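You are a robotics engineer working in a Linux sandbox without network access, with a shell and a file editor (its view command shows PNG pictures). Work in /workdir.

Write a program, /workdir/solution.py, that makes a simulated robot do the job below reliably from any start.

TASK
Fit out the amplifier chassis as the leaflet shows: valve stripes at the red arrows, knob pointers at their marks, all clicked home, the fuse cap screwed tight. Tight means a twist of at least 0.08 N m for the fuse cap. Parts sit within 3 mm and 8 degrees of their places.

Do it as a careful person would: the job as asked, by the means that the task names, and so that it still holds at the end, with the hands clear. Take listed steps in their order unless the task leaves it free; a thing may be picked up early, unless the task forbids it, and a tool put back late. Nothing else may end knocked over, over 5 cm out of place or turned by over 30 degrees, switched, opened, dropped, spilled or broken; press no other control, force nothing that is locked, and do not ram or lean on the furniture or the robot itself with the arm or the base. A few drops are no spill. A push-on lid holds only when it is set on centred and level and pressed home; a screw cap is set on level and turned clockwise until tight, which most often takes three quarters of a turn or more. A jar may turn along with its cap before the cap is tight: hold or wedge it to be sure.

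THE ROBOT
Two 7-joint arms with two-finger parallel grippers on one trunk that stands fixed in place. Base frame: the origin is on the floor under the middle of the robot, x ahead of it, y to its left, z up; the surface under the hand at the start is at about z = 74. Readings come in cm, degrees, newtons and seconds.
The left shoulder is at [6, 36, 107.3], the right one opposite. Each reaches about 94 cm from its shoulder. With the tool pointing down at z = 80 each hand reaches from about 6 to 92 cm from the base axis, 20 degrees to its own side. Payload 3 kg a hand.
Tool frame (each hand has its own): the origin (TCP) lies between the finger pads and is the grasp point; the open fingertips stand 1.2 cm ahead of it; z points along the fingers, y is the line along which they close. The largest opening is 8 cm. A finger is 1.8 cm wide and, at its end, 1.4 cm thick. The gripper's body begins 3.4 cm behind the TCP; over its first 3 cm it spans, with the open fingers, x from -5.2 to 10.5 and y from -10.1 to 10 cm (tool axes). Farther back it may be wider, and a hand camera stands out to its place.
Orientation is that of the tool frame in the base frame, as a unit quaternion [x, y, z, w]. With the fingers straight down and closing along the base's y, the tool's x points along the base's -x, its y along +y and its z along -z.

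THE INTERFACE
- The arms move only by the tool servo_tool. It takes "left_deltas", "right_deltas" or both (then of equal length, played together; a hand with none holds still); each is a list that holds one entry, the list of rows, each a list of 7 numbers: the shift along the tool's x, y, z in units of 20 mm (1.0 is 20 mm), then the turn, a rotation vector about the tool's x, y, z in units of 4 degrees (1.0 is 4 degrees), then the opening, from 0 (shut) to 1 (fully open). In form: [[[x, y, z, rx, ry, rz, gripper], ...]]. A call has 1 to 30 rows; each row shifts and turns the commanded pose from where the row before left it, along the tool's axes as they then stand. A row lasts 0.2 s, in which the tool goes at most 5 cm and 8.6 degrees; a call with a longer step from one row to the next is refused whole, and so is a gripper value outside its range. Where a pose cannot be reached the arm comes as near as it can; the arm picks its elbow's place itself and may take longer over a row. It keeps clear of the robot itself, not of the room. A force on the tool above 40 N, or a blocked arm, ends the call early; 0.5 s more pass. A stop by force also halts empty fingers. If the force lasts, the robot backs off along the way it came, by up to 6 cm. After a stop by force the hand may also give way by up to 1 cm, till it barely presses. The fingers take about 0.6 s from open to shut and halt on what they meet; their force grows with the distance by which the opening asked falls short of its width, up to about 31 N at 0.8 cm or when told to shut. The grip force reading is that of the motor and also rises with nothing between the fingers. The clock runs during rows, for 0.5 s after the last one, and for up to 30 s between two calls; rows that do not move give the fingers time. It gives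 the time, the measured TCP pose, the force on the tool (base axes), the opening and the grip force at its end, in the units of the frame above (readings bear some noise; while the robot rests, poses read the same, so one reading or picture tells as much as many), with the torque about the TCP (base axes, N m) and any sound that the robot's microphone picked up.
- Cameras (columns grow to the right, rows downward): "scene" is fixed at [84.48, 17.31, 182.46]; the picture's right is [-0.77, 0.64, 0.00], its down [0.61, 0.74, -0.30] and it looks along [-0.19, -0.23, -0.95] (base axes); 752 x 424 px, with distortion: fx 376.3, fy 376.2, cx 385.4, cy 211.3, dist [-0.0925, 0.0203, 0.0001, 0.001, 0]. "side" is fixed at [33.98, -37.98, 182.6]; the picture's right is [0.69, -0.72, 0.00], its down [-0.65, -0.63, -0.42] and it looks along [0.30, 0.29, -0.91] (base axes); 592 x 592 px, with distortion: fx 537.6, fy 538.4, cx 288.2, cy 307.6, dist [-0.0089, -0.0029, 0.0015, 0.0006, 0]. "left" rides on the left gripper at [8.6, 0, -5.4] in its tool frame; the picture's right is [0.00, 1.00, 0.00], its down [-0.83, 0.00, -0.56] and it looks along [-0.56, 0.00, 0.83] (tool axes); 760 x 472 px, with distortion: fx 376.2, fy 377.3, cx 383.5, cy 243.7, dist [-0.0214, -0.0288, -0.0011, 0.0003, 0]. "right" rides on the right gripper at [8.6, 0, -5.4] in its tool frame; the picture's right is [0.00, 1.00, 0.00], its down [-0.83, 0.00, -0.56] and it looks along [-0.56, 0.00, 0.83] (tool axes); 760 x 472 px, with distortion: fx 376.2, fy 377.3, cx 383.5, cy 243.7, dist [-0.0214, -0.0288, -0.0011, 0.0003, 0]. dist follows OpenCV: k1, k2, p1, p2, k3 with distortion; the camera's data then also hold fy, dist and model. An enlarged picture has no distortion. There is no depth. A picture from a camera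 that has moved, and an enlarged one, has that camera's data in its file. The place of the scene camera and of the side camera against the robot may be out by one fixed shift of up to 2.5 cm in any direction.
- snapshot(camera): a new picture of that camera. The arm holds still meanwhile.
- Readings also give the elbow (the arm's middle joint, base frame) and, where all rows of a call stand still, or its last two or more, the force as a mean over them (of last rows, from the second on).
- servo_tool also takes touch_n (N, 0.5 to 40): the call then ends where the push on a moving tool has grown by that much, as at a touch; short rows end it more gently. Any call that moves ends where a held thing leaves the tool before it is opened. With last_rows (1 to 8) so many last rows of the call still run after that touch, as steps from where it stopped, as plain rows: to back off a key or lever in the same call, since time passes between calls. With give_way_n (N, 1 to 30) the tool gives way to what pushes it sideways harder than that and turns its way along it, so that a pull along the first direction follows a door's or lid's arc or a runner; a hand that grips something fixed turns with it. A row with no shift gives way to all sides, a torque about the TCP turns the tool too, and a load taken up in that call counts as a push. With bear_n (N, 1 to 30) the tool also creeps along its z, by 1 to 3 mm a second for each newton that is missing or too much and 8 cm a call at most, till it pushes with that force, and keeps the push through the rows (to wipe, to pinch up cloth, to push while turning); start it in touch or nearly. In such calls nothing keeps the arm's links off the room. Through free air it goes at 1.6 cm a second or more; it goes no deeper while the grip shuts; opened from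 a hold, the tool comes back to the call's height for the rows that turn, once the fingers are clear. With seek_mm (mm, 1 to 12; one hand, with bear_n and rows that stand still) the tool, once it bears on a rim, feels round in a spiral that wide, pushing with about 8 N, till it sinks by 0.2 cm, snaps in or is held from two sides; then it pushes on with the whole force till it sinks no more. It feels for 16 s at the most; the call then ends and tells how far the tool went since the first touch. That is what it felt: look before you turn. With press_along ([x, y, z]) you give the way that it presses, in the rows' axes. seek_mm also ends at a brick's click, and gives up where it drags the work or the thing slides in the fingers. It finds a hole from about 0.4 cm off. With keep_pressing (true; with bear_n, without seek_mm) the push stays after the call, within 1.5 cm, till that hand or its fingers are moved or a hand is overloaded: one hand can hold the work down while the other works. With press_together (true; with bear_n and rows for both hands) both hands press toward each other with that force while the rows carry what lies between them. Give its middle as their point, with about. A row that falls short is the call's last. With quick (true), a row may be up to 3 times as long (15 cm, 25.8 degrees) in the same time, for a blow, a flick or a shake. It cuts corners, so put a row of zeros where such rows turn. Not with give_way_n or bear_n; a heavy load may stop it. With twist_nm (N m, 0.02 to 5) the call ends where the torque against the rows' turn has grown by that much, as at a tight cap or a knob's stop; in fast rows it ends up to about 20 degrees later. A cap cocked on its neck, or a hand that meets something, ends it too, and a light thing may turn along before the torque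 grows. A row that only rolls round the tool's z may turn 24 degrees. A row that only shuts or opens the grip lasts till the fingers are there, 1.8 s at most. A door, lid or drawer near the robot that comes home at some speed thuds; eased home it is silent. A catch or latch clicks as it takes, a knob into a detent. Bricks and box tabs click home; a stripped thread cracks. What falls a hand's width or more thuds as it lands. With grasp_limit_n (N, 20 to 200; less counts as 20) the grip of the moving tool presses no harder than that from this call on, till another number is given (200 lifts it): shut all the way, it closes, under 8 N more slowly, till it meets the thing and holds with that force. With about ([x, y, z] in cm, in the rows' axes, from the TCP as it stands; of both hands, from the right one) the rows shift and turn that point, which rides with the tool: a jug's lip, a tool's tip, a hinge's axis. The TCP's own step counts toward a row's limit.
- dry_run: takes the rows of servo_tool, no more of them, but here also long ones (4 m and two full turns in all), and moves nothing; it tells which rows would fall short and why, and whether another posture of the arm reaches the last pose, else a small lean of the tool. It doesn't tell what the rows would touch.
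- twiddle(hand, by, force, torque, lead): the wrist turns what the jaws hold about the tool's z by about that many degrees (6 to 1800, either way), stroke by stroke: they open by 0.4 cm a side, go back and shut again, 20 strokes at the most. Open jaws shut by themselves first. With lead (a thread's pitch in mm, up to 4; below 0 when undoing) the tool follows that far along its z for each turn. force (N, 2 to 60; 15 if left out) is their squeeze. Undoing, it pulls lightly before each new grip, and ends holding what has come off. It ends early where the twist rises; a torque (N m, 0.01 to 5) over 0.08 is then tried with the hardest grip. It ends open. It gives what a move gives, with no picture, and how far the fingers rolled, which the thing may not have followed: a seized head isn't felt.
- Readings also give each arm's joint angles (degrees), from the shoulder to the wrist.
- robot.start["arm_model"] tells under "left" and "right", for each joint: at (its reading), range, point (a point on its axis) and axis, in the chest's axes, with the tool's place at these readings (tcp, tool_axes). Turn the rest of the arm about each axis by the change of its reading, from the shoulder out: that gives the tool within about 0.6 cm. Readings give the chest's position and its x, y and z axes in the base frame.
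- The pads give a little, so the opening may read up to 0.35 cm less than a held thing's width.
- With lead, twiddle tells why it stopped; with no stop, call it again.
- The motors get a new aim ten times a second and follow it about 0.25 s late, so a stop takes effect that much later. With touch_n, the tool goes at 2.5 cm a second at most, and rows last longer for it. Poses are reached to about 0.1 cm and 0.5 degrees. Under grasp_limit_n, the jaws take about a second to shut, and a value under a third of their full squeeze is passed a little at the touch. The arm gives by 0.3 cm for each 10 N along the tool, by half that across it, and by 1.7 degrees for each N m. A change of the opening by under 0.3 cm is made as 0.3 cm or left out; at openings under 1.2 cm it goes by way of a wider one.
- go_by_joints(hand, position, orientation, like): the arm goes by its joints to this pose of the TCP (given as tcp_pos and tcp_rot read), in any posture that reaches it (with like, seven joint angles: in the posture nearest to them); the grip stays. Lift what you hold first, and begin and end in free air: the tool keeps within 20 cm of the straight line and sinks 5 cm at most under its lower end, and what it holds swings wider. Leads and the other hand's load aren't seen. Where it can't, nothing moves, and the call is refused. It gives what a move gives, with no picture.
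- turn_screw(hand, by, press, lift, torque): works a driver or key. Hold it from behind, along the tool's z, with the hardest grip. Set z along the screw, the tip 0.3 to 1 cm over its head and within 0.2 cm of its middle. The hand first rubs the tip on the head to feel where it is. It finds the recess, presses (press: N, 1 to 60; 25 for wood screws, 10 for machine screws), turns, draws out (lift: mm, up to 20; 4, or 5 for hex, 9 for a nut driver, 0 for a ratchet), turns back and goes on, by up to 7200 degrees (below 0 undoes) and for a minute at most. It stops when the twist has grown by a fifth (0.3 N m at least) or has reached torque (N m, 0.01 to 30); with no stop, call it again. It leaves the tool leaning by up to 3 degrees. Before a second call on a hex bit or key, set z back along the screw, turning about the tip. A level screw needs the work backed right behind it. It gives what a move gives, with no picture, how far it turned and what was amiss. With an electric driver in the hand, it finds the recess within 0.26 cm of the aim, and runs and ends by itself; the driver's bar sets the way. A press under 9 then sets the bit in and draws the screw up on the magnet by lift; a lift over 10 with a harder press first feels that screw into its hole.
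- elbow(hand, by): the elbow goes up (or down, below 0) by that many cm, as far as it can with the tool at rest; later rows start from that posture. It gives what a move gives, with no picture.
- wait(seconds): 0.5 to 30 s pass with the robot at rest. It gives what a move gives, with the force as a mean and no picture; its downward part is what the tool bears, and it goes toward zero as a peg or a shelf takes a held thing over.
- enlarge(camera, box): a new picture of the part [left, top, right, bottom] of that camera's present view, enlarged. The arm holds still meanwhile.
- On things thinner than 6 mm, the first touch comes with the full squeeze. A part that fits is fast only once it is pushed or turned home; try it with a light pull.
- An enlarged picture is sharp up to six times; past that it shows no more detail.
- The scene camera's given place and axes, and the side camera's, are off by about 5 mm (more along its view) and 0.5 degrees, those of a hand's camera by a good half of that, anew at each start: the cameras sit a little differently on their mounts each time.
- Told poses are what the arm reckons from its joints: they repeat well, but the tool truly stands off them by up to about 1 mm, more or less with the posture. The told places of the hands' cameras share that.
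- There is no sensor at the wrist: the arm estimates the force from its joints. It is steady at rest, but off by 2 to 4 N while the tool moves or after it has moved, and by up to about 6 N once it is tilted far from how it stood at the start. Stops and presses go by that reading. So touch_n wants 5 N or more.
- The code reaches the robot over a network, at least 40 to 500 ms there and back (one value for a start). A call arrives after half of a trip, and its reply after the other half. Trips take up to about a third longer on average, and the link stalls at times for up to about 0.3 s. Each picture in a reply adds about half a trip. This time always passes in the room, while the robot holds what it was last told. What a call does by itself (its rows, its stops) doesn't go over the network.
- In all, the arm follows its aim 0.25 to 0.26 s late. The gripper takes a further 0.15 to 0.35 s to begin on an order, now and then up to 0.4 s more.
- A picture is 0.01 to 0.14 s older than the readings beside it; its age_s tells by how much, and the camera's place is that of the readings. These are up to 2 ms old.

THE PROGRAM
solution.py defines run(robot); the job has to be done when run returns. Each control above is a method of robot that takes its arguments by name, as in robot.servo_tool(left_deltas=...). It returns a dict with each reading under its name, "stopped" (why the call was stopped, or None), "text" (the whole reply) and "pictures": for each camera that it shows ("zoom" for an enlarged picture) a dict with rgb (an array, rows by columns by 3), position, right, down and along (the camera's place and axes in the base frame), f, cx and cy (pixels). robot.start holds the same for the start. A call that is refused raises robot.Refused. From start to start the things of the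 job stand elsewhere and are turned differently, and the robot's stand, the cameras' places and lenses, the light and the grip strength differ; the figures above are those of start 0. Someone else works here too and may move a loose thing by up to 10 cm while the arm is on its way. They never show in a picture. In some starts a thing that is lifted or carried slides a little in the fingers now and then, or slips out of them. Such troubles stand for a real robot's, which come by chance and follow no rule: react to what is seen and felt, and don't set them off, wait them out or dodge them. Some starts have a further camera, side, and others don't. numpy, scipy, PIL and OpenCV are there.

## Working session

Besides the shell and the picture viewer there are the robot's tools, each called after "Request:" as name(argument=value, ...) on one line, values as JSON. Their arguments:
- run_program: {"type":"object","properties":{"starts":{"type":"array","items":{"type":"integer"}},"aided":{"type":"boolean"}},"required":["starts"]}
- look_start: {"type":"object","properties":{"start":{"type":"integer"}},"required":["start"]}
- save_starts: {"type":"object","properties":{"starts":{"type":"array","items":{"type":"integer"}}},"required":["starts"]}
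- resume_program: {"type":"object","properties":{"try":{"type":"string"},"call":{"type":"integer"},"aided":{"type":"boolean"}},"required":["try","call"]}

Start 0 reads:
clock: 0.0
left_tcp_pos: [48.88, 23.31, 104.61]
left_tcp_rot: [0.0, 1.0, -0.001, 0.0]
left_ft_force: [0.0, 0.0, 0.0]
left_moment: [0.0, 0.0, 0.0]
left_opening: 8.0
left_grip_force: 0.1
left_joint angles: [7.5, -15.7, 8.7, 139.6, 2.9, 56.0, 14.2]
left_elbow: [5.11, 34.89, 139.9]
right_tcp_pos: [60.5, -22.87, 102.66]
right_tcp_rot: [0.0, 1.0, 0.0, 0.0]
right_ft_force: [0.0, 0.0, 0.0]
right_moment: [0.0, 0.0, 0.0]
right_opening: 8.0
right_grip_force: 0.0
right_joint angles: [8.6, 4.8, 5.0, 119.4, -0.5, 55.8, 13.9]
right_elbow: [16.58, -33.7, 138.07]
chest position: [0.01, 0.0, 107.33]
chest axes: [[1.0, 0.0, 0.0], [0.0, 1.0, 0.0], [0.0, 0.0, 1.0]]
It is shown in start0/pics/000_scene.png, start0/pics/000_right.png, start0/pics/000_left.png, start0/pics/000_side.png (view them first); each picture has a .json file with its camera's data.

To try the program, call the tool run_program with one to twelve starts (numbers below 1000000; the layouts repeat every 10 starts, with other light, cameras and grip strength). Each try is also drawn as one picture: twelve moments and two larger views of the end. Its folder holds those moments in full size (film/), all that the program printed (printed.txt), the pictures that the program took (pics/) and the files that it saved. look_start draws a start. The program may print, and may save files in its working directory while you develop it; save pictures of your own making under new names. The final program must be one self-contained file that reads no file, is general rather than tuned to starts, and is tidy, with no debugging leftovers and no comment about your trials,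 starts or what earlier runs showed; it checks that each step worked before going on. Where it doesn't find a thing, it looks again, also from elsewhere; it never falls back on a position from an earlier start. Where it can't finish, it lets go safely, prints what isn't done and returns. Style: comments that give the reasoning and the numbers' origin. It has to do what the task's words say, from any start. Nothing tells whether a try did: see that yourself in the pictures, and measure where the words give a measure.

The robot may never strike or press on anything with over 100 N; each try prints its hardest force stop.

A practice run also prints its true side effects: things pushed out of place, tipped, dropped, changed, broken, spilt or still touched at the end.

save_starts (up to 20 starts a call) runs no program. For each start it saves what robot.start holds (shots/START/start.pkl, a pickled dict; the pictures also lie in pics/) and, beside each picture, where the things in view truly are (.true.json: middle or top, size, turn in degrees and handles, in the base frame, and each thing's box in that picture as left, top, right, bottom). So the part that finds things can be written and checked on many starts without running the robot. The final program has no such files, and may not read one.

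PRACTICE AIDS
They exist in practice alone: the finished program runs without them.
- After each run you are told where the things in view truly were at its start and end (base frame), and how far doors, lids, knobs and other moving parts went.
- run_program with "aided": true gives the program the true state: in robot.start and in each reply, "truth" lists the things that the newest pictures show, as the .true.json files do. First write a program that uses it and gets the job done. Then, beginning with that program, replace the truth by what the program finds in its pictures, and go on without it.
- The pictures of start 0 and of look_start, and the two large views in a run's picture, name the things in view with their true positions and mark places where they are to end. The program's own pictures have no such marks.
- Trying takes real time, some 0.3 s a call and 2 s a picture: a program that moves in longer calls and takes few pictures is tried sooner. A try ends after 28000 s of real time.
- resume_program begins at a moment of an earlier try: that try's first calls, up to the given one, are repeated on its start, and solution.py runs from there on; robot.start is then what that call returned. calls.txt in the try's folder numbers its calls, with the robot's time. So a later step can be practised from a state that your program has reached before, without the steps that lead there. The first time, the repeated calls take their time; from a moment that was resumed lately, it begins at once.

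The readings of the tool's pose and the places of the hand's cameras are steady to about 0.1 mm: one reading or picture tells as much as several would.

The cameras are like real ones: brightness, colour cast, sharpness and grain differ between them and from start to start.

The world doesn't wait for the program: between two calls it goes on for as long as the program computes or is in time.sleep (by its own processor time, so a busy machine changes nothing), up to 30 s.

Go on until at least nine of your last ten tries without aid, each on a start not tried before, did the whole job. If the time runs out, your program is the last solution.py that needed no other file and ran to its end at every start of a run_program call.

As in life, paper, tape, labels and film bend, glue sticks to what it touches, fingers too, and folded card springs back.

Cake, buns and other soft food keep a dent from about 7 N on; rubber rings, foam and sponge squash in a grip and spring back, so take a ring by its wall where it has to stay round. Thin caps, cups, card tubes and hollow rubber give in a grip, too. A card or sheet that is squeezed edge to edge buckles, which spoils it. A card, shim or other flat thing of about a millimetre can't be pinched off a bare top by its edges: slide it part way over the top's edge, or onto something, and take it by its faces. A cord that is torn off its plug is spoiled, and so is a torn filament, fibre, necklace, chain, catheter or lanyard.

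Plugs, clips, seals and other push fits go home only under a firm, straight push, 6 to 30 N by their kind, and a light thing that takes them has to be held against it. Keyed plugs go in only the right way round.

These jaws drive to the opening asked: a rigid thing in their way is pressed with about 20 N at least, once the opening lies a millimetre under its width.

```bash
cd /workdir; ls -laR . | head -60; cat start0/pics/*.json; nproc; free -g; python3 -c "import cv2, scipy, numpy; print(cv2.__version__, scipy.__version__, numpy.__version__)"
```

```text
.:
total 16
drwxr-xr-x  4 agent agent 4096 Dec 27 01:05 .
drwxr-xr-x 22 root  root  4096 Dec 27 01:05 ..
drwxr-xr-x  2 agent agent 4096 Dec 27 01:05 pics
drwxr-xr-x  3 agent agent 4096 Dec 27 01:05 start0

./pics:
total 8
drwxr-xr-x 2 agent agent 4096 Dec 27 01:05 .
drwxr-xr-x 4 agent agent 4096 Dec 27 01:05 ..

./start0:
total 12
drwxr-xr-x 3 agent agent 4096 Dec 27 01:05 .
drwxr-xr-x 4 agent agent 4096 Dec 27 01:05 ..
drwxr-xr-x 2 agent agent 4096 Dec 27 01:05 pics

./start0/pics:
total 1936
drwxr-xr-x 2 agent agent   4096 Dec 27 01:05 .
drwxr-xr-x 3 agent agent   4096 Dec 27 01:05 ..
-rw-r--r-- 1 agent agent    273 Jan  1  1970 000_left.json
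-rw-r--r-- 1 agent agent 392718 Jan  1  1970 000_left.png
-rw-r--r-- 1 agent agent    273 Jan  1  1970 000_right.json
-rw-r--r-- 1 agent agent 528370 Jan  1  1970 000_right.png
-rw-r--r-- 1 agent agent    272 Jan  1  1970 000_scene.json
-rw-r--r-- 1 agent agent 470891 Jan  1  1970 000_scene.png
-rw-r--r-- 1 agent agent    274 Jan  1  1970 000_side.json
-rw-r--r-- 1 agent agent 562190 Jan  1  1970 000_side.png
{"position": [40.33, 23.28, 110.1], "right": [-0.0002, 1.0, -0.0016], "down": [0.8275, 0.0011, 0.5615], "along": [0.5615, -0.0012, -0.8275], "f": 376.2, "cx": 383.5, "cy": 243.7, "fy": 377.3, "dist": [-0.0214, -0.0288, -0.0011, 0.0003, 0], "model": "radial", "age_s": 0.02}{"position": [51.9, -22.9, 108.03], "right": [0.0001, 1.0, -0.0004], "down": [0.8273, 0.0001, 0.5618], "along": [0.5618, -0.0003, -0.8273], "f": 376.2, "cx": 383.5, "cy": 243.7, "fy": 377.3, "dist": [-0.0214, -0.0288, -0.0011, 0.0003, 0], "model": "radial", "age_s": 0.028}{"position": [84.48, 17.31, 182.46], "right": [-0.7713, 0.6365, 0.0], "down": [0.6072, 0.7358, -0.2999], "along": [-0.1909, -0.2313, -0.954], "f": 376.3, "cx": 385.4, "cy": 211.3, "fy": 376.2, "dist": [-0.0925, 0.0203, 0.0001, 0.001, 0], "model": "radial", "age_s": 0.063}{"position": [33.98, -37.98, 182.6], "right": [0.6933, -0.7207, 0.0], "down": [-0.6537, -0.6289, -0.421], "along": [0.3034, 0.2918, -0.9071], "f": 537.6, "cx": 288.2, "cy": 307.6, "fy": 538.4, "dist": [-0.0089, -0.0029, 0.0015, 0.0006, 0], "model": "radial", "age_s": 0.079}2
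               total        used        free      shared  buff/cache   available
Mem:               3           0           3           0           0           3
Swap:              0           0           0
4.12.0 1.16.1 2.3.5
```

View /workdir/start0/pics/000_scene.png

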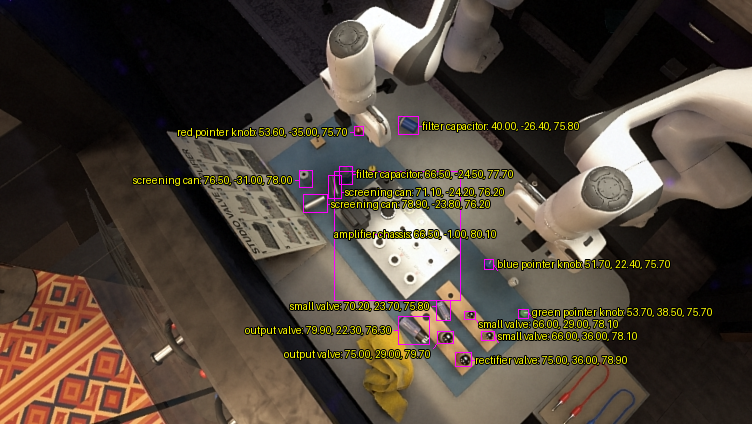

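View /workdir/start0/pics/000_side.png

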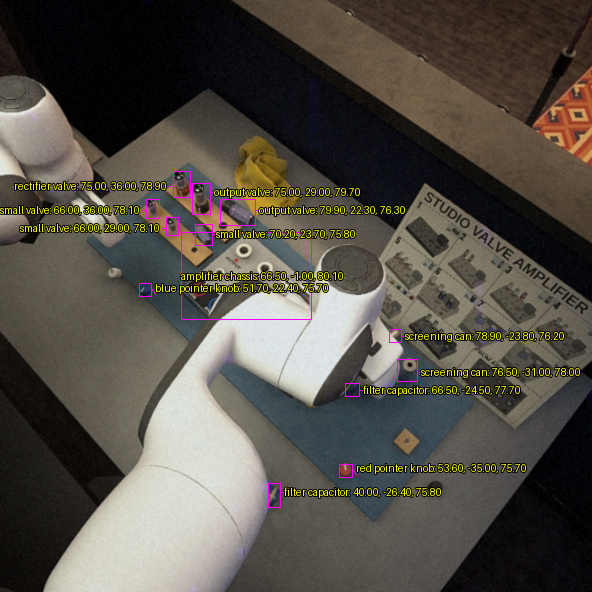

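View /workdir/start0/pics/000_left.png

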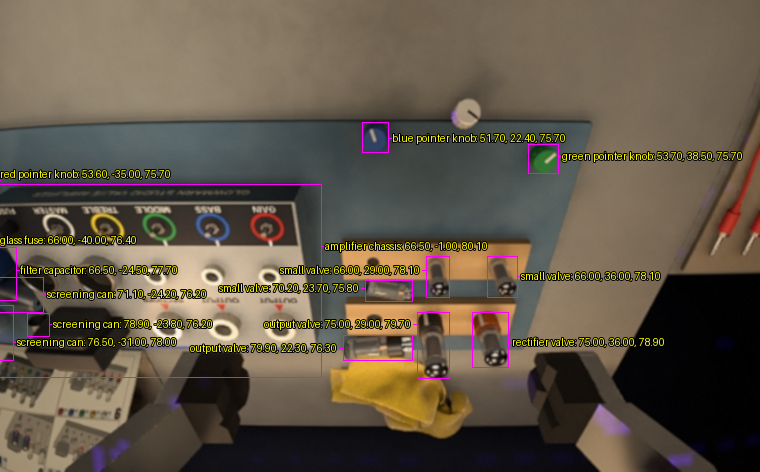

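View /workdir/start0/pics/000_right.png

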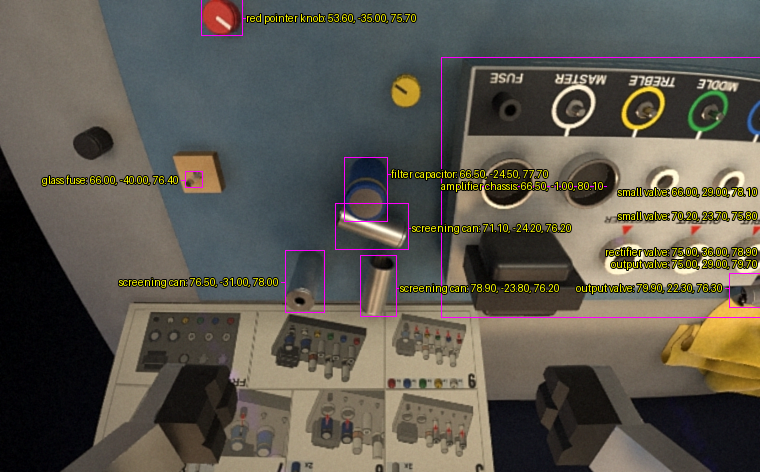

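Request:
save_starts(starts=[0,1,2,3,4,5,6,7,8,9,10,11,12,13,14,15,16,17,18,19])

```text
shots/0: start.pkl, pics/000_scene.true.json, pics/000_right.true.json, pics/000_left.true.json, pics/000_side.true.json
shots/1: start.pkl, pics/000_scene.true.json, pics/000_right.true.json, pics/000_left.true.json, pics/000_side.true.json
shots/2: start.pkl, pics/000_scene.true.json, pics/000_right.true.json, pics/000_left.true.json, pics/000_side.true.json
shots/3: start.pkl, pics/000_scene.true.json, pics/000_right.true.json, pics/000_left.true.json, pics/000_side.true.json
shots/4: start.pkl, pics/000_scene.true.json, pics/000_right.true.json, pics/000_left.true.json, pics/000_side.true.json
shots/5: start.pkl, pics/000_scene.true.json, pics/000_right.true.json, pics/000_left.true.json, pics/000_side.true.json
shots/6: start.pkl, pics/000_scene.true.json, pics/000_right.true.json, pics/000_left.true.json, pics/000_side.true.json
shots/7: start.pkl, pics/000_scene.true.json, pics/000_right.true.json, pics/000_left.true.json, pics/000_side.true.json
shots/8: start.pkl, pics/000_scene.true.json, pics/000_right.true.json, pics/000_left.true.json, pics/000_side.true.json
shots/9: start.pkl, pics/000_scene.true.json, pics/000_right.true.json, pics/000_left.true.json, pics/000_side.true.json
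shots/10: start.pkl, pics/000_scene.true.json, pics/000_right.true.json, pics/000_left.true.json, pics/000_side.true.json
shots/11: start.pkl, pics/000_scene.true.json, pics/000_right.true.json, pics/000_left.true.json, pics/000_side.true.json
shots/12: start.pkl, pics/000_scene.true.json, pics/000_right.true.json, pics/000_left.true.json, pics/000_side.true.json
shots/13: start.pkl, pics/000_scene.true.json, pics/000_right.true.json, pics/000_left.true.json, pics/000_side.true.json
shots/14: start.pkl, pics/000_scene.true.json, pics/000_right.true.json, pics/000_left.true.json, pics/000_side.true.json
shots/15: start.pkl, pics/000_scene.true.json, pics/000_right.true.json, pics/000_left.true.json, pics/000_side.true.json
shots/16: start.pkl, pics/000_scene.true.json, pics/000_right.true.json, pics/000_left.true.json, pics/000_side.true.json
shots/17: start.pkl, pics/000_scene.true.json, pics/000_right.true.json, pics/000_left.true.json, pics/000_side.true.json
shots/18: start.pkl, pics/000_scene.true.json, pics/000_right.true.json, pics/000_left.true.json, pics/000_side.true.json
shots/19: start.pkl, pics/000_scene.true.json, pics/000_right.true.json, pics/000_left.true.json, pics/000_side.true.json
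```

```bash
cd /workdir; ls -R shots/0; cat shots/0/pics/000_scene.true.json; echo; python3 -c "
import pickle
d=pickle.load(open('shots/0/start.pkl','rb'))
for k,v in d.items():
    if k=='pictures':
        for c,p in v.items():
            print(c,{a:(b.shape if a=='rgb' else b) for a,b in p.items()})
    else: print(k,':',v)
"
```

```text
shots/0:
pics
start.pkl

shots/0/pics:
000_left.json
000_left.png
000_left.true.json
000_right.json
000_right.png
000_right.true.json
000_scene.json
000_scene.png
000_scene.true.json
000_side.json
000_side.png
000_side.true.json
{"time_s": 0.0, "things": [{"name": "amplifier chassis", "centre": [66.5, -1.0, 80.1], "size": [32.0, 20.0, 10.6], "yaw": -90.0, "tilt": 0, "foot_top_z": [74.8, 85.4], "box": [334, 171, 460, 300]}, {"name": "glass fuse", "centre": [66.0, -40.0, 76.4], "size": [0.6, 0.6, 3.2], "yaw": -90.0, "tilt": 0, "foot_top_z": [74.8, 78.0]}, {"name": "small valve", "centre": [66.0, 36.0, 78.1], "size": [2.0, 2.0, 5.7], "yaw": -90.0, "tilt": 0, "foot_top_z": [75.3, 81.0], "box": [481, 331, 494, 340]}, {"name": "screening can", "centre": [71.1, -24.2, 76.2], "size": [2.8, 2.8, 6.5], "yaw": 157.0, "tilt": 90, "foot_top_z": [74.6, 77.7], "box": [328, 175, 341, 198]}, {"name": "small valve", "centre": [66.0, 29.0, 78.1], "size": [2.0, 2.0, 5.7], "yaw": -90.0, "tilt": 0, "foot_top_z": [75.3, 81.0], "box": [464, 311, 475, 319]}, {"name": "screening can", "centre": [76.5, -31.0, 78.0], "size": [2.8, 2.8, 6.5], "yaw": -90.0, "tilt": 0, "foot_top_z": [74.8, 81.3], "box": [299, 170, 312, 187]}, {"name": "small valve", "centre": [70.2, 23.7, 75.8], "size": [2.0, 2.0, 5.7], "yaw": 166.0, "tilt": 90, "foot_top_z": [74.5, 77.2], "box": [436, 300, 450, 320]}, {"name": "screening can", "centre": [78.9, -23.8, 76.2], "size": [2.8, 2.8,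 6.5], "yaw": 80.0, "tilt": 90, "foot_top_z": [74.5, 77.9], "box": [303, 194, 327, 212]}, {"name": "output valve", "centre": [75.0, 29.0, 79.7], "size": [3.2, 3.2, 9.3], "yaw": -65.0, "tilt": 0, "foot_top_z": [75.1, 84.4], "box": [437, 331, 453, 343]}, {"name": "output valve", "centre": [79.9, 22.3, 76.3], "size": [3.2, 3.2, 9.3], "yaw": -140.0, "tilt": 92, "foot_top_z": [74.5, 78.2], "box": [398, 316, 429, 344]}, {"name": "rectifier valve", "centre": [75.0, 36.0, 78.9], "size": [3.2, 3.2, 7.7], "yaw": -55.0, "tilt": 0, "foot_top_z": [75.1, 82.8], "box": [455, 352, 471, 366]}, {"name": "filter capacitor", "centre": [66.5, -24.5, 77.7], "size": [3.5, 3.5, 5.8], "yaw": -90.0, "tilt": 0, "foot_top_z": [74.8, 80.6], "box": [339, 166, 352, 184]}, {"name": "filter capacitor", "centre": [40.0, -26.4, 75.8], "size": [3.5, 3.5, 5.8], "yaw": 17.0, "tilt": 90, "foot_top_z": [73.3, 78.2], "box": [398, 116, 418, 134]}, {"name": "red pointer knob", "centre": [53.6, -35.0, 75.7], "size": [2.3, 2.3, 1.8], "yaw": -40.0, "tilt": 0, "foot_top_z": [74.8, 76.6], "box": [354, 126, 363, 135]}, {"name": "blue pointer knob", "centre": [51.7, 22.4, 75.7], "size": [2.3, 2.3, 1.8], "yaw": 109.0, "tilt": 0, "foot_top_z": [74.8, 76.6], "box": [484, 259, 493, 269]}, {"name": "green pointer knob", "centre": [53.7, 38.5, 75.7], "size": [2.3, 2.3, 1.8], "yaw": 49.0, "tilt": 0, "foot_top_z": [74.8, 76.6], "box": [518, 309, 528, 318]}]}
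stopped : None
text : clock: 0.0
left_tcp_pos: [48.88, 23.31, 104.61]
left_tcp_rot: [0.0, 1.0, -0.001, 0.0]
left_ft_force: [0.0, 0.0, 0.0]
left_moment: [0.0, 0.0, 0.0]
left_opening: 8.0
left_grip_force: 0.1
left_joint angles: [7.5, -15.7, 8.7, 139.6, 2.9, 56.0, 14.2]
left_elbow: [5.11, 34.89, 139.9]
right_tcp_pos: [60.5, -22.87, 102.66]
right_tcp_rot: [0.0, 1.0, 0.0, 0.0]
right_ft_force: [0.0, 0.0, 0.0]
right_moment: [0.0, 0.0, 0.0]
right_opening: 8.0
right_grip_force: 0.0
right_joint angles: [8.6, 4.8, 5.0, 119.4, -0.5, 55.8, 13.9]
right_elbow: [16.58, -33.7, 138.07]
chest position: [0.01, 0.0, 107.33]
chest axes: [[1.0, 0.0, 0.0], [0.0, 1.0, 0.0], [0.0, 0.0, 1.0]]
clock : 0.0
left_tcp_pos : [48.88, 23.31, 104.61]
left_tcp_rot : [0.0, 1.0, -0.001, 0.0]
left_ft_force : [0.0, 0.0, 0.0]
left_moment : [0.0, 0.0, 0.0]
left_opening : 8.0
left_grip_force : 0.1
left_joint angles : [7.5, -15.7, 8.7, 139.6, 2.9, 56.0, 14.2]
left_elbow : [5.11, 34.89, 139.9]
right_tcp_pos : [60.5, -22.87, 102.66]
right_tcp_rot : [0.0, 1.0, 0.0, 0.0]
right_ft_force : [0.0, 0.0, 0.0]
right_moment : [0.0, 0.0, 0.0]
right_opening : 8.0
right_grip_force : 0.0
right_joint angles : [8.6, 4.8, 5.0, 119.4, -0.5, 55.8, 13.9]
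right_elbow : [16.58, -33.7, 138.07]
chest position : [0.01, 0.0, 107.33]
chest axes : [[1.0, 0.0, 0.0], [0.0, 1.0, 0.0], [0.0, 0.0, 1.0]]
scene {'position': array([ 84.48,  17.31, 182.46]), 'right': array([-0.7713,  0.6365,  0.    ]), 'down': array([ 0.6072,  0.7358, -0.2999]), 'along': array([-0.1909, -0.2313, -0.954 ]), 'f': 376.3, 'cx': 385.4, 'cy': 211.3, 'fy': 376.2, 'dist': array([-0.0925,  0.0203,  0.0001,  0.001 ,  0.    ]), 'model': 'radial', 'age_s': 0.063, 'rgb': (424, 752, 3)}
right {'position': array([ 51.9 , -22.9 , 108.03]), 'right': array([ 1.e-04,  1.e+00, -4.e-04]), 'down': array([8.273e-01, 1.000e-04, 5.618e-01]), 'along': array([ 5.618e-01, -3.000e-04, -8.273e-01]), 'f': 376.2, 'cx': 383.5, 'cy': 243.7, 'fy': 377.3, 'dist': array([-0.0214, -0.0288, -0.0011,  0.0003,  0.    ]), 'model': 'radial', 'age_s': 0.028, 'rgb': (472, 760, 3)}
left {'position': array([ 40.33,  23.28, 110.1 ]), 'right': array([-2.0e-04,  1.0e+00, -1.6e-03]), 'down': array([0.8275, 0.0011, 0.5615]), 'along': array([ 0.5615, -0.0012, -0.8275]), 'f': 376.2, 'cx': 383.5, 'cy': 243.7, 'fy': 377.3, 'dist': array([-0.0214, -0.0288, -0.0011,  0.0003,  0.    ]), 'model': 'radial', 'age_s': 0.02, 'rgb': (472, 760, 3)}
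side {'position': array([ 33.98, -37.98, 182.6 ]), 'right': array([ 0.6933, -0.7207,  0.    ]), 'down': array([-0.6537, -0.6289, -0.421 ]), 'along': array([ 0.3034,  0.2918, -0.9071]), 'f': 537.6, 'cx': 288.2, 'cy': 307.6, 'fy': 538.4, 'dist': array([-0.0089, -0.0029,  0.0015,  0.0006,  0.    ]), 'model': 'radial', 'age_s': 0.079, 'rgb': (592, 592, 3)}
arm_model : {'left': {'at': [7.49, -15.74, 8.68, 139.55, 2.9, 56.04, 14.24], 'range': [[-164.0, 164.0], [-99.0, 99.0], [-164.0, 164.0], [6.0, 174.0], [-164.0, 164.0], [-33.0, 179.0], [-209.0, 119.0]], 'point': [[6.0, 36.0, 0.0], [6.0, 36.0, 0.0], [-2.5, 37.12, 30.41], [5.12, 34.86, 32.63], [40.35, 25.48, 18.02], [40.35, 25.48, 18.02], [48.88, 23.3, 7.32]], 'axis': [[0.0, 0.0, -1.0], [0.1304, 0.9915, 0.0], [0.269, -0.0354, -0.9625], [0.2729, 0.9612, 0.041], [-0.804, 0.2045, 0.5584], [0.2458, 0.9693, -0.0011], [0.0001, 0.0011, 1.0]], 'slides': [False, False, False, False, False, False, False], 'tcp': [48.88, 23.29, -2.68], 'tool_axes': [[-1.0, -0.0001, 0.0001], [-0.0001, 1.0, -0.0011], [-0.0001, -0.0011, -1.0]]}, 'right': {'at': [8.63, 4.77, 4.99, 119.42, -0.49, 55.82, 13.89], 'range': [[-164.0, 164.0], [-99.0, 99.0], [-164.0, 164.0], [6.0, 174.0], [-164.0, 164.0], [-33.0, 179.0], [-209.0, 119.0]], 'point': [[6.0, -36.0, 0.0], [6.0, -36.0, 0.0], [8.6, -35.61, 31.49], [16.59, -33.67, 30.81], [51.95, -25.0, 16.06], [51.95, -25.0, 16.06], [60.49, -22.89, 5.36]], 'axis': [[0.0, 0.0, 1.0], [-0.15, 0.9887, 0.0], [0.0823, 0.0125, 0.9965], [-0.2352, 0.9719, 0.0072], [0.8032, 0.1986, -0.5617], [-0.2399, 0.9708, 0.0001], [0.0001, 0.0001, -1.0]], 'slides': [False, False, False, False, False, False, False], 'tcp': [60.49, -22.89, -4.64], 'tool_axes': [[-1.0, 0.0001, -0.0001], [0.0001, 1.0, 0.0001], [0.0001, 0.0001, -1.0]]}}
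```

```bash
cd /workdir; cat > tools_show.py <<'E'
import json,glob,sys
for s in range(20):
    th={}
    for f in sorted(glob.glob(f'shots/{s}/pics/*.true.json')):
        for t in json.load(open(f))['things']:
            th[(t['name'],tuple(t['centre']))]=t
    print('==',s)
    if s<11:
      for k,t in sorted(th.items()):
        print('  ',t['name'],t['centre'],t['size'],t['yaw'],t['tilt'],t['foot_top_z'],{a:b for a,b in t.items() if a not in('name','centre','size','yaw','tilt','foot_top_z','box')} or '')
E
python3 tools_show.py
python3 -c "
import cv2,numpy as np
ims=[cv2.imread(f'shots/{s}/pics/000_scene.png') for s in range(10)]
print([i.shape for i in ims])
"
```

```text
== 0
   amplifier chassis [66.5, -1.0, 80.1] [32.0, 20.0, 10.6] -90.0 0 [74.8, 85.4] 
   blue pointer knob [51.7, 22.4, 75.7] [2.3, 2.3, 1.8] 109.0 0 [74.8, 76.6] 
   filter capacitor [40.0, -26.4, 75.8] [3.5, 3.5, 5.8] 17.0 90 [73.3, 78.2] 
   filter capacitor [66.5, -24.5, 77.7] [3.5, 3.5, 5.8] -90.0 0 [74.8, 80.6] 
   glass fuse [66.0, -40.0, 76.4] [0.6, 0.6, 3.2] -90.0 0 [74.8, 78.0] 
   green pointer knob [53.7, 38.5, 75.7] [2.3, 2.3, 1.8] 49.0 0 [74.8, 76.6] 
   output valve [75.0, 29.0, 79.7] [3.2, 3.2, 9.3] -65.0 0 [75.1, 84.4] 
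   output valve [79.9, 22.3, 76.3] [3.2, 3.2, 9.3] -140.0 92 [74.5, 78.2] 
   rectifier valve [75.0, 36.0, 78.9] [3.2, 3.2, 7.7] -55.0 0 [75.1, 82.8] 
   red pointer knob [53.6, -35.0, 75.7] [2.3, 2.3, 1.8] -40.0 0 [74.8, 76.6] 
   screening can [71.1, -24.2, 76.2] [2.8, 2.8, 6.5] 157.0 90 [74.6, 77.7] 
   screening can [76.5, -31.0, 78.0] [2.8, 2.8, 6.5] -90.0 0 [74.8, 81.3] 
   screening can [78.9, -23.8, 76.2] [2.8, 2.8, 6.5] 80.0 90 [74.5, 77.9] 
   small valve [66.0, 29.0, 78.1] [2.0, 2.0, 5.7] -90.0 0 [75.3, 81.0] 
   small valve [66.0, 36.0, 78.1] [2.0, 2.0, 5.7] -90.0 0 [75.3, 81.0] 
   small valve [70.2, 23.7, 75.8] [2.0, 2.0, 5.7] 166.0 90 [74.5, 77.2] 
== 1
   amplifier chassis [66.5, -11.0, 80.1] [32.0, 20.0, 10.6] -90.0 0 [74.8, 85.4] 
   blue pointer knob [51.6, 12.9, 75.7] [2.3, 2.3, 1.8] 89.0 0 [74.8, 76.6] 
   filter capacitor [52.2, -33.2, 76.5] [3.5, 3.5, 5.8] 101.0 90 [74.4, 78.6] 
   filter capacitor [65.3, -37.2, 76.6] [3.5, 3.5, 5.8] 27.0 90 [74.5, 78.6] 
   glass fuse [66.0, -50.0, 76.4] [0.6, 0.6, 3.2] -90.0 0 [74.8, 78.0] 
   green pointer knob [50.7, 28.6, 75.7] [2.3, 2.3, 1.8] -120.0 0 [74.8, 76.6] 
   output valve [66.7, 13.8, 77.5] [3.2, 3.2, 9.3] 85.0 93 [75.1, 80.0] 
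   output valve [75.0, 19.0, 79.7] [3.2, 3.2, 9.3] -65.0 0 [75.1, 84.4] 
   rectifier valve [75.0, 26.0, 78.9] [3.2, 3.2, 7.7] -55.0 0 [75.1, 82.8] 
   red pointer knob [47.0, -40.4, 74.9] [2.3, 2.3, 1.8] 179.0 0 [74.0, 75.8] 
   screening can [74.3, -39.2, 76.2] [2.8, 2.8, 6.5] -29.0 90 [74.2, 78.1] 
   screening can [76.5, -48.0, 78.0] [2.8, 2.8, 6.5] -90.0 0 [74.8, 81.3] 
   screening can [80.2, -33.0, 76.2] [2.8, 2.8, 6.5] 49.0 90 [74.2, 78.1] 
   small valve [62.8, 8.8, 76.8] [2.0, 2.0, 5.7] 30.0 118 [74.2, 79.3] 
   small valve [66.0, 19.0, 78.1] [2.0, 2.0, 5.7] -90.0 0 [75.3, 81.0] 
   small valve [66.0, 26.0, 78.1] [2.0, 2.0, 5.7] -90.0 0 [75.3, 81.0] 
== 2
   amplifier chassis [71.5, -1.0, 80.1] [32.0, 20.0, 10.6] -90.0 0 [74.8, 85.4] 
   blue pointer knob [56.3, 19.8, 75.7] [2.3, 2.3, 1.8] 50.0 0 [74.8, 76.6] 
   filter capacitor [52.3, -21.1, 75.7] [3.5, 3.5, 5.8] 121.0 90 [74.0, 77.5] 
   filter capacitor [66.6, -21.2, 76.6] [3.5, 3.5, 5.8] 93.0 90 [74.6, 78.5] 
   glass fuse [71.0, -40.0, 76.4] [0.6, 0.6, 3.2] -90.0 0 [74.8, 78.0] 
   green pointer knob [60.7, 33.8, 75.7] [2.3, 2.3, 1.8] 27.0 0 [74.8, 76.6] 
   output valve [71.8, 21.6, 77.5] [3.2, 3.2, 9.3] 107.0 92 [75.4, 79.6] 
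   output valve [80.0, 29.0, 79.7] [3.2, 3.2, 9.3] -65.0 0 [75.1, 84.4] 
   rectifier valve [80.0, 36.0, 78.9] [3.2, 3.2, 7.7] -55.0 0 [75.1, 82.8] 
   red pointer knob [53.3, -33.5, 75.1] [2.3, 2.3, 1.8] 96.0 90 [73.5, 76.7] 
   screening can [75.6, -28.9, 76.2] [2.8, 2.8, 6.5] 172.0 90 [74.4, 78.0] 
   screening can [81.5, -38.0, 78.0] [2.8, 2.8, 6.5] -90.0 0 [74.8, 81.3] 
   screening can [85.4, -28.3, 76.2] [2.8, 2.8, 6.5] 10.0 90 [74.5, 77.9] 
   small valve [62.7, 24.9, 75.8] [2.0, 2.0, 5.7] 131.0 90 [74.4, 77.2] 
   small valve [71.0, 29.0, 78.1] [2.0, 2.0, 5.7] -90.0 0 [75.3, 81.0] 
   small valve [71.0, 36.0, 78.1] [2.0, 2.0, 5.7] -90.0 0 [75.3, 81.0] 
== 3
   amplifier chassis [76.5, -1.0, 80.1] [32.0, 20.0, 10.6] -90.0 0 [74.8, 85.4] 
   blue pointer knob [67.0, 22.0, 75.7] [2.3, 2.3, 1.8] -115.0 0 [74.8, 76.6] 
   filter capacitor [67.4, -24.1, 76.5] [3.5, 3.5, 5.8] -5.0 90 [74.8, 78.3] 
   filter capacitor [73.3, -23.5, 76.5] [3.5, 3.5, 5.8] 49.0 90 [74.8, 78.3] 
   glass fuse [76.0, -40.0, 76.4] [0.6, 0.6, 3.2] -90.0 0 [74.8, 78.0] 
   green pointer knob [65.3, 39.3, 75.7] [2.3, 2.3, 1.8] -107.0 0 [74.8, 76.6] 
   output valve [85.0, 29.0, 79.7] [3.2, 3.2, 9.3] -65.0 0 [75.1, 84.4] 
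   output valve [89.8, 23.1, 76.3] [3.2, 3.2, 9.3] -87.0 92 [74.6, 78.1] 
   rectifier valve [85.0, 36.0, 78.9] [3.2, 3.2, 7.7] -55.0 0 [75.1, 82.8] 
   red pointer knob [68.9, -36.7, 75.7] [2.3, 2.3, 1.8] 161.0 0 [74.8, 76.6] 
   screening can [80.9, -26.2, 76.2] [2.8, 2.8, 6.5] -21.0 90 [74.8, 77.6] 
   screening can [86.5, -38.0, 78.0] [2.8, 2.8, 6.5] -90.0 0 [74.8, 81.3] 
   screening can [86.5, -31.0, 78.0] [2.8, 2.8, 6.5] -90.0 0 [74.8, 81.3] 
   small valve [76.0, 29.0, 78.1] [2.0, 2.0, 5.7] -90.0 0 [75.3, 81.0] 
   small valve [76.0, 36.0, 78.1] [2.0, 2.0, 5.7] -90.0 0 [75.3, 81.0] 
   small valve [80.2, 24.5, 75.8] [2.0, 2.0, 5.7] 89.0 90 [74.8, 76.8] 
== 4
   amplifier chassis [76.5, -11.0, 80.1] [32.0, 20.0, 10.6] -90.0 0 [74.8, 85.4] 
   blue pointer knob [53.0, 13.7, 74.9] [2.3, 2.3, 1.8] 166.0 0 [74.0, 75.8] 
   filter capacitor [73.7, -35.6, 76.6] [3.5, 3.5, 5.8] 57.0 90 [74.6, 78.5] 
   filter capacitor [76.5, -42.0, 77.7] [3.5, 3.5, 5.8] -90.0 0 [74.8, 80.6] 
   glass fuse [76.0, -50.0, 76.4] [0.6, 0.6, 3.2] -90.0 0 [74.8, 78.0] 
   green pointer knob [59.5, 26.2, 75.3] [2.3, 2.3, 1.8] 151.0 27 [73.8, 76.8] 
   output valve [85.0, 12.0, 79.7] [3.2, 3.2, 9.3] -110.0 0 [75.1, 84.4] 
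   output valve [85.0, 19.0, 79.7] [3.2, 3.2, 9.3] -65.0 0 [75.1, 84.4] 
   rectifier valve [85.0, 26.0, 78.9] [3.2, 3.2, 7.7] -55.0 0 [75.1, 82.8] 
   red pointer knob [61.1, -44.8, 75.7] [2.3, 2.3, 1.8] 143.0 0 [74.8, 76.6] 
   screening can [82.8, -37.3, 76.2] [2.8, 2.8, 6.5] -9.0 90 [74.3, 78.1] 
   screening can [86.5, -48.0, 78.0] [2.8, 2.8, 6.5] -90.0 0 [74.8, 81.3] 
   screening can [87.6, -36.7, 76.2] [2.8, 2.8, 6.5] -55.0 90 [74.3, 78.1] 
   small valve [76.0, 12.0, 78.1] [2.0, 2.0, 5.7] -90.0 0 [75.3, 81.0] 
   small valve [76.0, 19.0, 78.1] [2.0, 2.0, 5.7] -90.0 0 [75.3, 81.0] 
   small valve [76.0, 26.0, 78.1] [2.0, 2.0, 5.7] -90.0 0 [75.3, 81.0] 
== 5
   amplifier chassis [71.5, 9.0, 80.1] [32.0, 20.0, 10.6] -90.0 0 [74.8, 85.4] 
   blue pointer knob [59.5, 31.9, 75.7] [2.3, 2.3, 1.8] 30.0 0 [74.8, 76.6] 
   filter capacitor [69.5, -42.7, 75.8] [3.5, 3.5, 5.8] 86.0 90 [73.4, 78.1] 
   filter capacitor [70.3, -15.0, 76.5] [3.5, 3.5, 5.8] 4.0 90 [74.8, 78.3] 
   glass fuse [71.0, -30.0, 76.4] [0.6, 0.6, 3.2] -90.0 0 [74.8, 78.0] 
   green pointer knob [56.9, 51.4, 75.7] [2.3, 2.3, 1.8] 76.0 0 [74.8, 76.6] 
   output valve [80.0, 39.0, 79.7] [3.2, 3.2, 9.3] -65.0 0 [75.1, 84.4] 
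   output valve [85.0, 33.0, 76.3] [3.2, 3.2, 9.3] -91.0 92 [74.6, 78.1] 
   rectifier valve [80.0, 46.0, 78.9] [3.2, 3.2, 7.7] -55.0 0 [75.1, 82.8] 
   red pointer knob [63.0, -24.4, 75.7] [2.3, 2.3, 1.8] -154.0 0 [74.8, 76.6] 
   screening can [81.5, -28.0, 78.0] [2.8, 2.8, 6.5] -90.0 0 [74.8, 81.3] 
   screening can [81.5, -21.0, 78.0] [2.8, 2.8, 6.5] -90.0 0 [74.8, 81.3] 
   screening can [81.5, -14.0, 78.0] [2.8, 2.8, 6.5] -90.0 0 [74.8, 81.3] 
   small valve [70.5, 27.1, 75.8] [2.0, 2.0, 5.7] -158.0 90 [74.8, 76.8] 
   small valve [71.0, 39.0, 78.1] [2.0, 2.0, 5.7] -90.0 0 [75.3, 81.0] 
   small valve [71.0, 46.0, 78.1] [2.0, 2.0, 5.7] -90.0 0 [75.3, 81.0] 
== 6
   amplifier chassis [71.5, -11.0, 80.1] [32.0, 20.0, 10.6] -90.0 0 [74.8, 85.4] 
   blue pointer knob [57.7, 9.6, 75.7] [2.3, 2.3, 1.8] -55.0 0 [74.8, 76.6] 
   filter capacitor [67.5, -32.4, 76.6] [3.5, 3.5, 5.8] 86.0 90 [74.4, 78.7] 
   filter capacitor [69.0, -39.1, 76.6] [3.5, 3.5, 5.8] 174.0 90 [74.2, 78.9] 
   glass fuse [71.0, -50.0, 76.4] [0.6, 0.6, 3.2] -90.0 0 [74.8, 78.0] 
   green pointer knob [58.4, 23.7, 75.7] [2.3, 2.3, 1.8] -120.0 0 [74.8, 76.6] 
   output valve [75.2, 12.4, 76.3] [3.2, 3.2, 9.3] -174.0 92 [74.3, 78.4] 
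   output valve [80.0, 19.0, 79.7] [3.2, 3.2, 9.3] -65.0 0 [75.1, 84.4] 
   rectifier valve [80.0, 26.0, 78.9] [3.2, 3.2, 7.7] -55.0 0 [75.1, 82.8] 
   red pointer knob [64.7, -42.4, 75.7] [2.3, 2.3, 1.8] 127.0 0 [74.8, 76.6] 
   screening can [76.2, -38.7, 76.2] [2.8, 2.8, 6.5] 100.0 90 [74.6, 77.8] 
   screening can [81.5, -48.0, 78.0] [2.8, 2.8, 6.5] -90.0 0 [74.8, 81.3] 
   screening can [83.0, -38.4, 76.2] [2.8, 2.8, 6.5] -9.0 90 [74.3, 78.1] 
   small valve [71.0, 12.0, 78.1] [2.0, 2.0, 5.7] -90.0 0 [75.3, 81.0] 
   small valve [71.0, 19.0, 78.1] [2.0, 2.0, 5.7] -90.0 0 [75.3, 81.0] 
   small valve [71.0, 26.0, 78.1] [2.0, 2.0, 5.7] -90.0 0 [75.3, 81.0] 
== 7
   amplifier chassis [71.5, -11.0, 80.1] [32.0, 20.0, 10.6] -90.0 0 [74.8, 85.4] 
   blue pointer knob [59.6, 14.6, 75.7] [2.3, 2.3, 1.8] -13.0 0 [74.8, 76.6] 
   filter capacitor [53.3, -36.4, 76.2] [3.5, 3.5, 5.8] -136.0 100 [73.6, 78.7] 
   filter capacitor [69.9, -44.4, 76.6] [3.5, 3.5, 5.8] 90.0 90 [74.4, 78.8] 
   glass fuse [71.0, -50.0, 76.4] [0.6, 0.6, 3.2] -90.0 0 [74.8, 78.0] 
   green pointer knob [60.0, 28.2, 75.7] [2.3, 2.3, 1.8] -174.0 0 [74.8, 76.6] 
   output valve [80.0, 12.0, 79.7] [3.2, 3.2, 9.3] -110.0 0 [75.1, 84.4] 
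   output valve [80.0, 19.0, 79.7] [3.2, 3.2, 9.3] -65.0 0 [75.1, 84.4] 
   rectifier valve [80.0, 26.0, 78.9] [3.2, 3.2, 7.7] -55.0 0 [75.1, 82.8] 
   red pointer knob [61.6, -43.8, 75.7] [2.3, 2.3, 1.8] 175.0 0 [74.8, 76.6] 
   screening can [76.0, -35.3, 76.2] [2.8, 2.8, 6.5] 30.0 90 [74.3, 78.0] 
   screening can [81.5, -41.0, 78.0] [2.8, 2.8, 6.5] -90.0 0 [74.8, 81.3] 
   screening can [81.5, -34.0, 78.0] [2.8, 2.8, 6.5] -90.0 0 [74.8, 81.3] 
   small valve [71.0, 12.0, 78.1] [2.0, 2.0, 5.7] -90.0 0 [75.3, 81.0] 
   small valve [71.0, 19.0, 78.1] [2.0, 2.0, 5.7] -90.0 0 [75.3, 81.0] 
   small valve [71.0, 26.0, 78.1] [2.0, 2.0, 5.7] -90.0 0 [75.3, 81.0] 
== 8
   amplifier chassis [71.5, -6.0, 80.1] [32.0, 20.0, 10.6] -90.0 0 [74.8, 85.4] 
   blue pointer knob [60.3, 15.7, 75.7] [2.3, 2.3, 1.8] 28.0 0 [74.8, 76.6] 
   filter capacitor [65.6, -30.3, 76.6] [3.5, 3.5, 5.8] 12.0 90 [74.5, 78.6] 
   filter capacitor [71.8, -25.6, 76.6] [3.5, 3.5, 5.8] 3.0 90 [74.2, 78.9] 
   glass fuse [71.0, -45.0, 76.4] [0.6, 0.6, 3.2] -90.0 0 [74.8, 78.0] 
   green pointer knob [51.1, 31.8, 74.9] [2.3, 2.3, 1.8] -2.0 0 [74.0, 75.8] 
   output valve [80.0, 17.0, 79.7] [3.2, 3.2, 9.3] -110.0 0 [75.1, 84.4] 
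   output valve [80.0, 24.0, 79.7] [3.2, 3.2, 9.3] -65.0 0 [75.1, 84.4] 
   rectifier valve [80.0, 31.0, 78.9] [3.2, 3.2, 7.7] -55.0 0 [75.1, 82.8] 
   red pointer knob [64.3, -40.1, 75.7] [2.3, 2.3, 1.8] 166.0 0 [74.8, 76.6] 
   screening can [76.9, -31.5, 76.2] [2.8, 2.8, 6.5] 39.0 90 [74.5, 77.8] 
   screening can [81.5, -43.0, 78.0] [2.8, 2.8, 6.5] -90.0 0 [74.8, 81.3] 
   screening can [83.1, -29.0, 76.2] [2.8, 2.8, 6.5] -179.0 90 [74.5, 77.8] 
   small valve [71.0, 24.0, 78.1] [2.0, 2.0, 5.7] -90.0 0 [75.3, 81.0] 
   small valve [71.0, 31.0, 78.1] [2.0, 2.0, 5.7] -90.0 0 [75.3, 81.0] 
   small valve [71.2, 11.7, 75.8] [2.0, 2.0, 5.7] -107.0 90 [74.6, 77.0] 
== 9
   amplifier chassis [71.5, -11.0, 80.1] [32.0, 20.0, 10.6] -90.0 0 [74.8, 85.4] 
   blue pointer knob [53.6, 12.2, 74.9] [2.3, 2.3, 1.8] -83.0 0 [74.0, 75.8] 
   filter capacitor [44.6, -33.3, 75.8] [3.5, 3.5, 5.8] -23.0 90 [73.5, 78.0] 
   filter capacitor [71.0, -45.8, 76.5] [3.5, 3.5, 5.8] 18.0 90 [74.8, 78.3] 
   glass fuse [71.0, -50.0, 76.4] [0.6, 0.6, 3.2] -90.0 0 [74.8, 78.0] 
   green pointer knob [59.0, 27.1, 75.7] [2.3, 2.3, 1.8] 36.0 0 [74.8, 76.6] 
   output valve [80.0, 12.0, 79.7] [3.2, 3.2, 9.3] -110.0 0 [75.1, 84.4] 
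   output valve [80.0, 19.0, 79.7] [3.2, 3.2, 9.3] -65.0 0 [75.1, 84.4] 
   rectifier valve [80.0, 26.0, 78.9] [3.2, 3.2, 7.7] -55.0 0 [75.1, 82.8] 
   red pointer knob [61.2, -44.6, 75.7] [2.3, 2.3, 1.8] -114.0 0 [74.8, 76.6] 
   screening can [76.7, -38.3, 76.2] [2.8, 2.8, 6.5] 93.0 90 [74.8, 77.6] 
   screening can [81.5, -48.0, 78.0] [2.8, 2.8, 6.5] -90.0 0 [74.8, 81.3] 
   screening can [81.5, -34.0, 78.0] [2.8, 2.8, 6.5] -90.0 0 [74.8, 81.3] 
   small valve [71.0, 19.0, 78.1] [2.0, 2.0, 5.7] -90.0 0 [75.3, 81.0] 
   small valve [71.0, 26.0, 78.1] [2.0, 2.0, 5.7] -90.0 0 [75.3, 81.0] 
   small valve [75.3, 12.1, 75.8] [2.0, 2.0, 5.7] 99.0 90 [74.8, 76.8] 
== 10
   amplifier chassis [66.5, -1.0, 80.1] [32.0, 20.0, 10.6] -90.0 0 [74.8, 85.4] 
   blue pointer knob [51.7, 22.4, 75.7] [2.3, 2.3, 1.8] 109.0 0 [74.8, 76.6] 
   filter capacitor [40.0, -26.4, 75.8] [3.5, 3.5, 5.8] 17.0 90 [73.3, 78.2] 
   filter capacitor [66.5, -24.5, 77.7] [3.5, 3.5, 5.8] -90.0 0 [74.8, 80.6] 
   glass fuse [66.0, -40.0, 76.4] [0.6, 0.6, 3.2] -90.0 0 [74.8, 78.0] 
   green pointer knob [53.7, 38.5, 75.7] [2.3, 2.3, 1.8] 49.0 0 [74.8, 76.6] 
   output valve [75.0, 29.0, 79.7] [3.2, 3.2, 9.3] -65.0 0 [75.1, 84.4] 
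   output valve [79.9, 22.2, 76.3] [3.2, 3.2, 9.3] -140.0 92 [74.5, 78.2] 
   rectifier valve [75.0, 36.0, 78.9] [3.2, 3.2, 7.7] -55.0 0 [75.1, 82.8] 
   red pointer knob [53.6, -35.0, 75.7] [2.3, 2.3, 1.8] -40.0 0 [74.8, 76.6] 
   screening can [71.1, -24.3, 76.2] [2.8, 2.8, 6.5] 157.0 90 [74.6, 77.7] 
   screening can [76.5, -31.0, 78.0] [2.8, 2.8, 6.5] -90.0 0 [74.8, 81.3] 
   screening can [78.9, -23.8, 76.2] [2.8, 2.8, 6.5] 80.0 90 [74.5, 77.9] 
   small valve [66.0, 29.0, 78.1] [2.0, 2.0, 5.7] -90.0 0 [75.3, 81.0] 
   small valve [66.0, 36.0, 78.1] [2.0, 2.0, 5.7] -90.0 0 [75.3, 81.0] 
   small valve [70.2, 23.6, 75.8] [2.0, 2.0, 5.7] 166.0 90 [74.5, 77.2] 
== 11
== 12
== 13
== 14
== 15
== 16
== 17
== 18
== 19
[(424, 752, 3), (424, 752, 3), (424, 752, 3), (424, 752, 3), (424, 752, 3), (424, 752, 3), (424, 752, 3), (424, 752, 3), (424, 752, 3), (424, 752, 3)]
```

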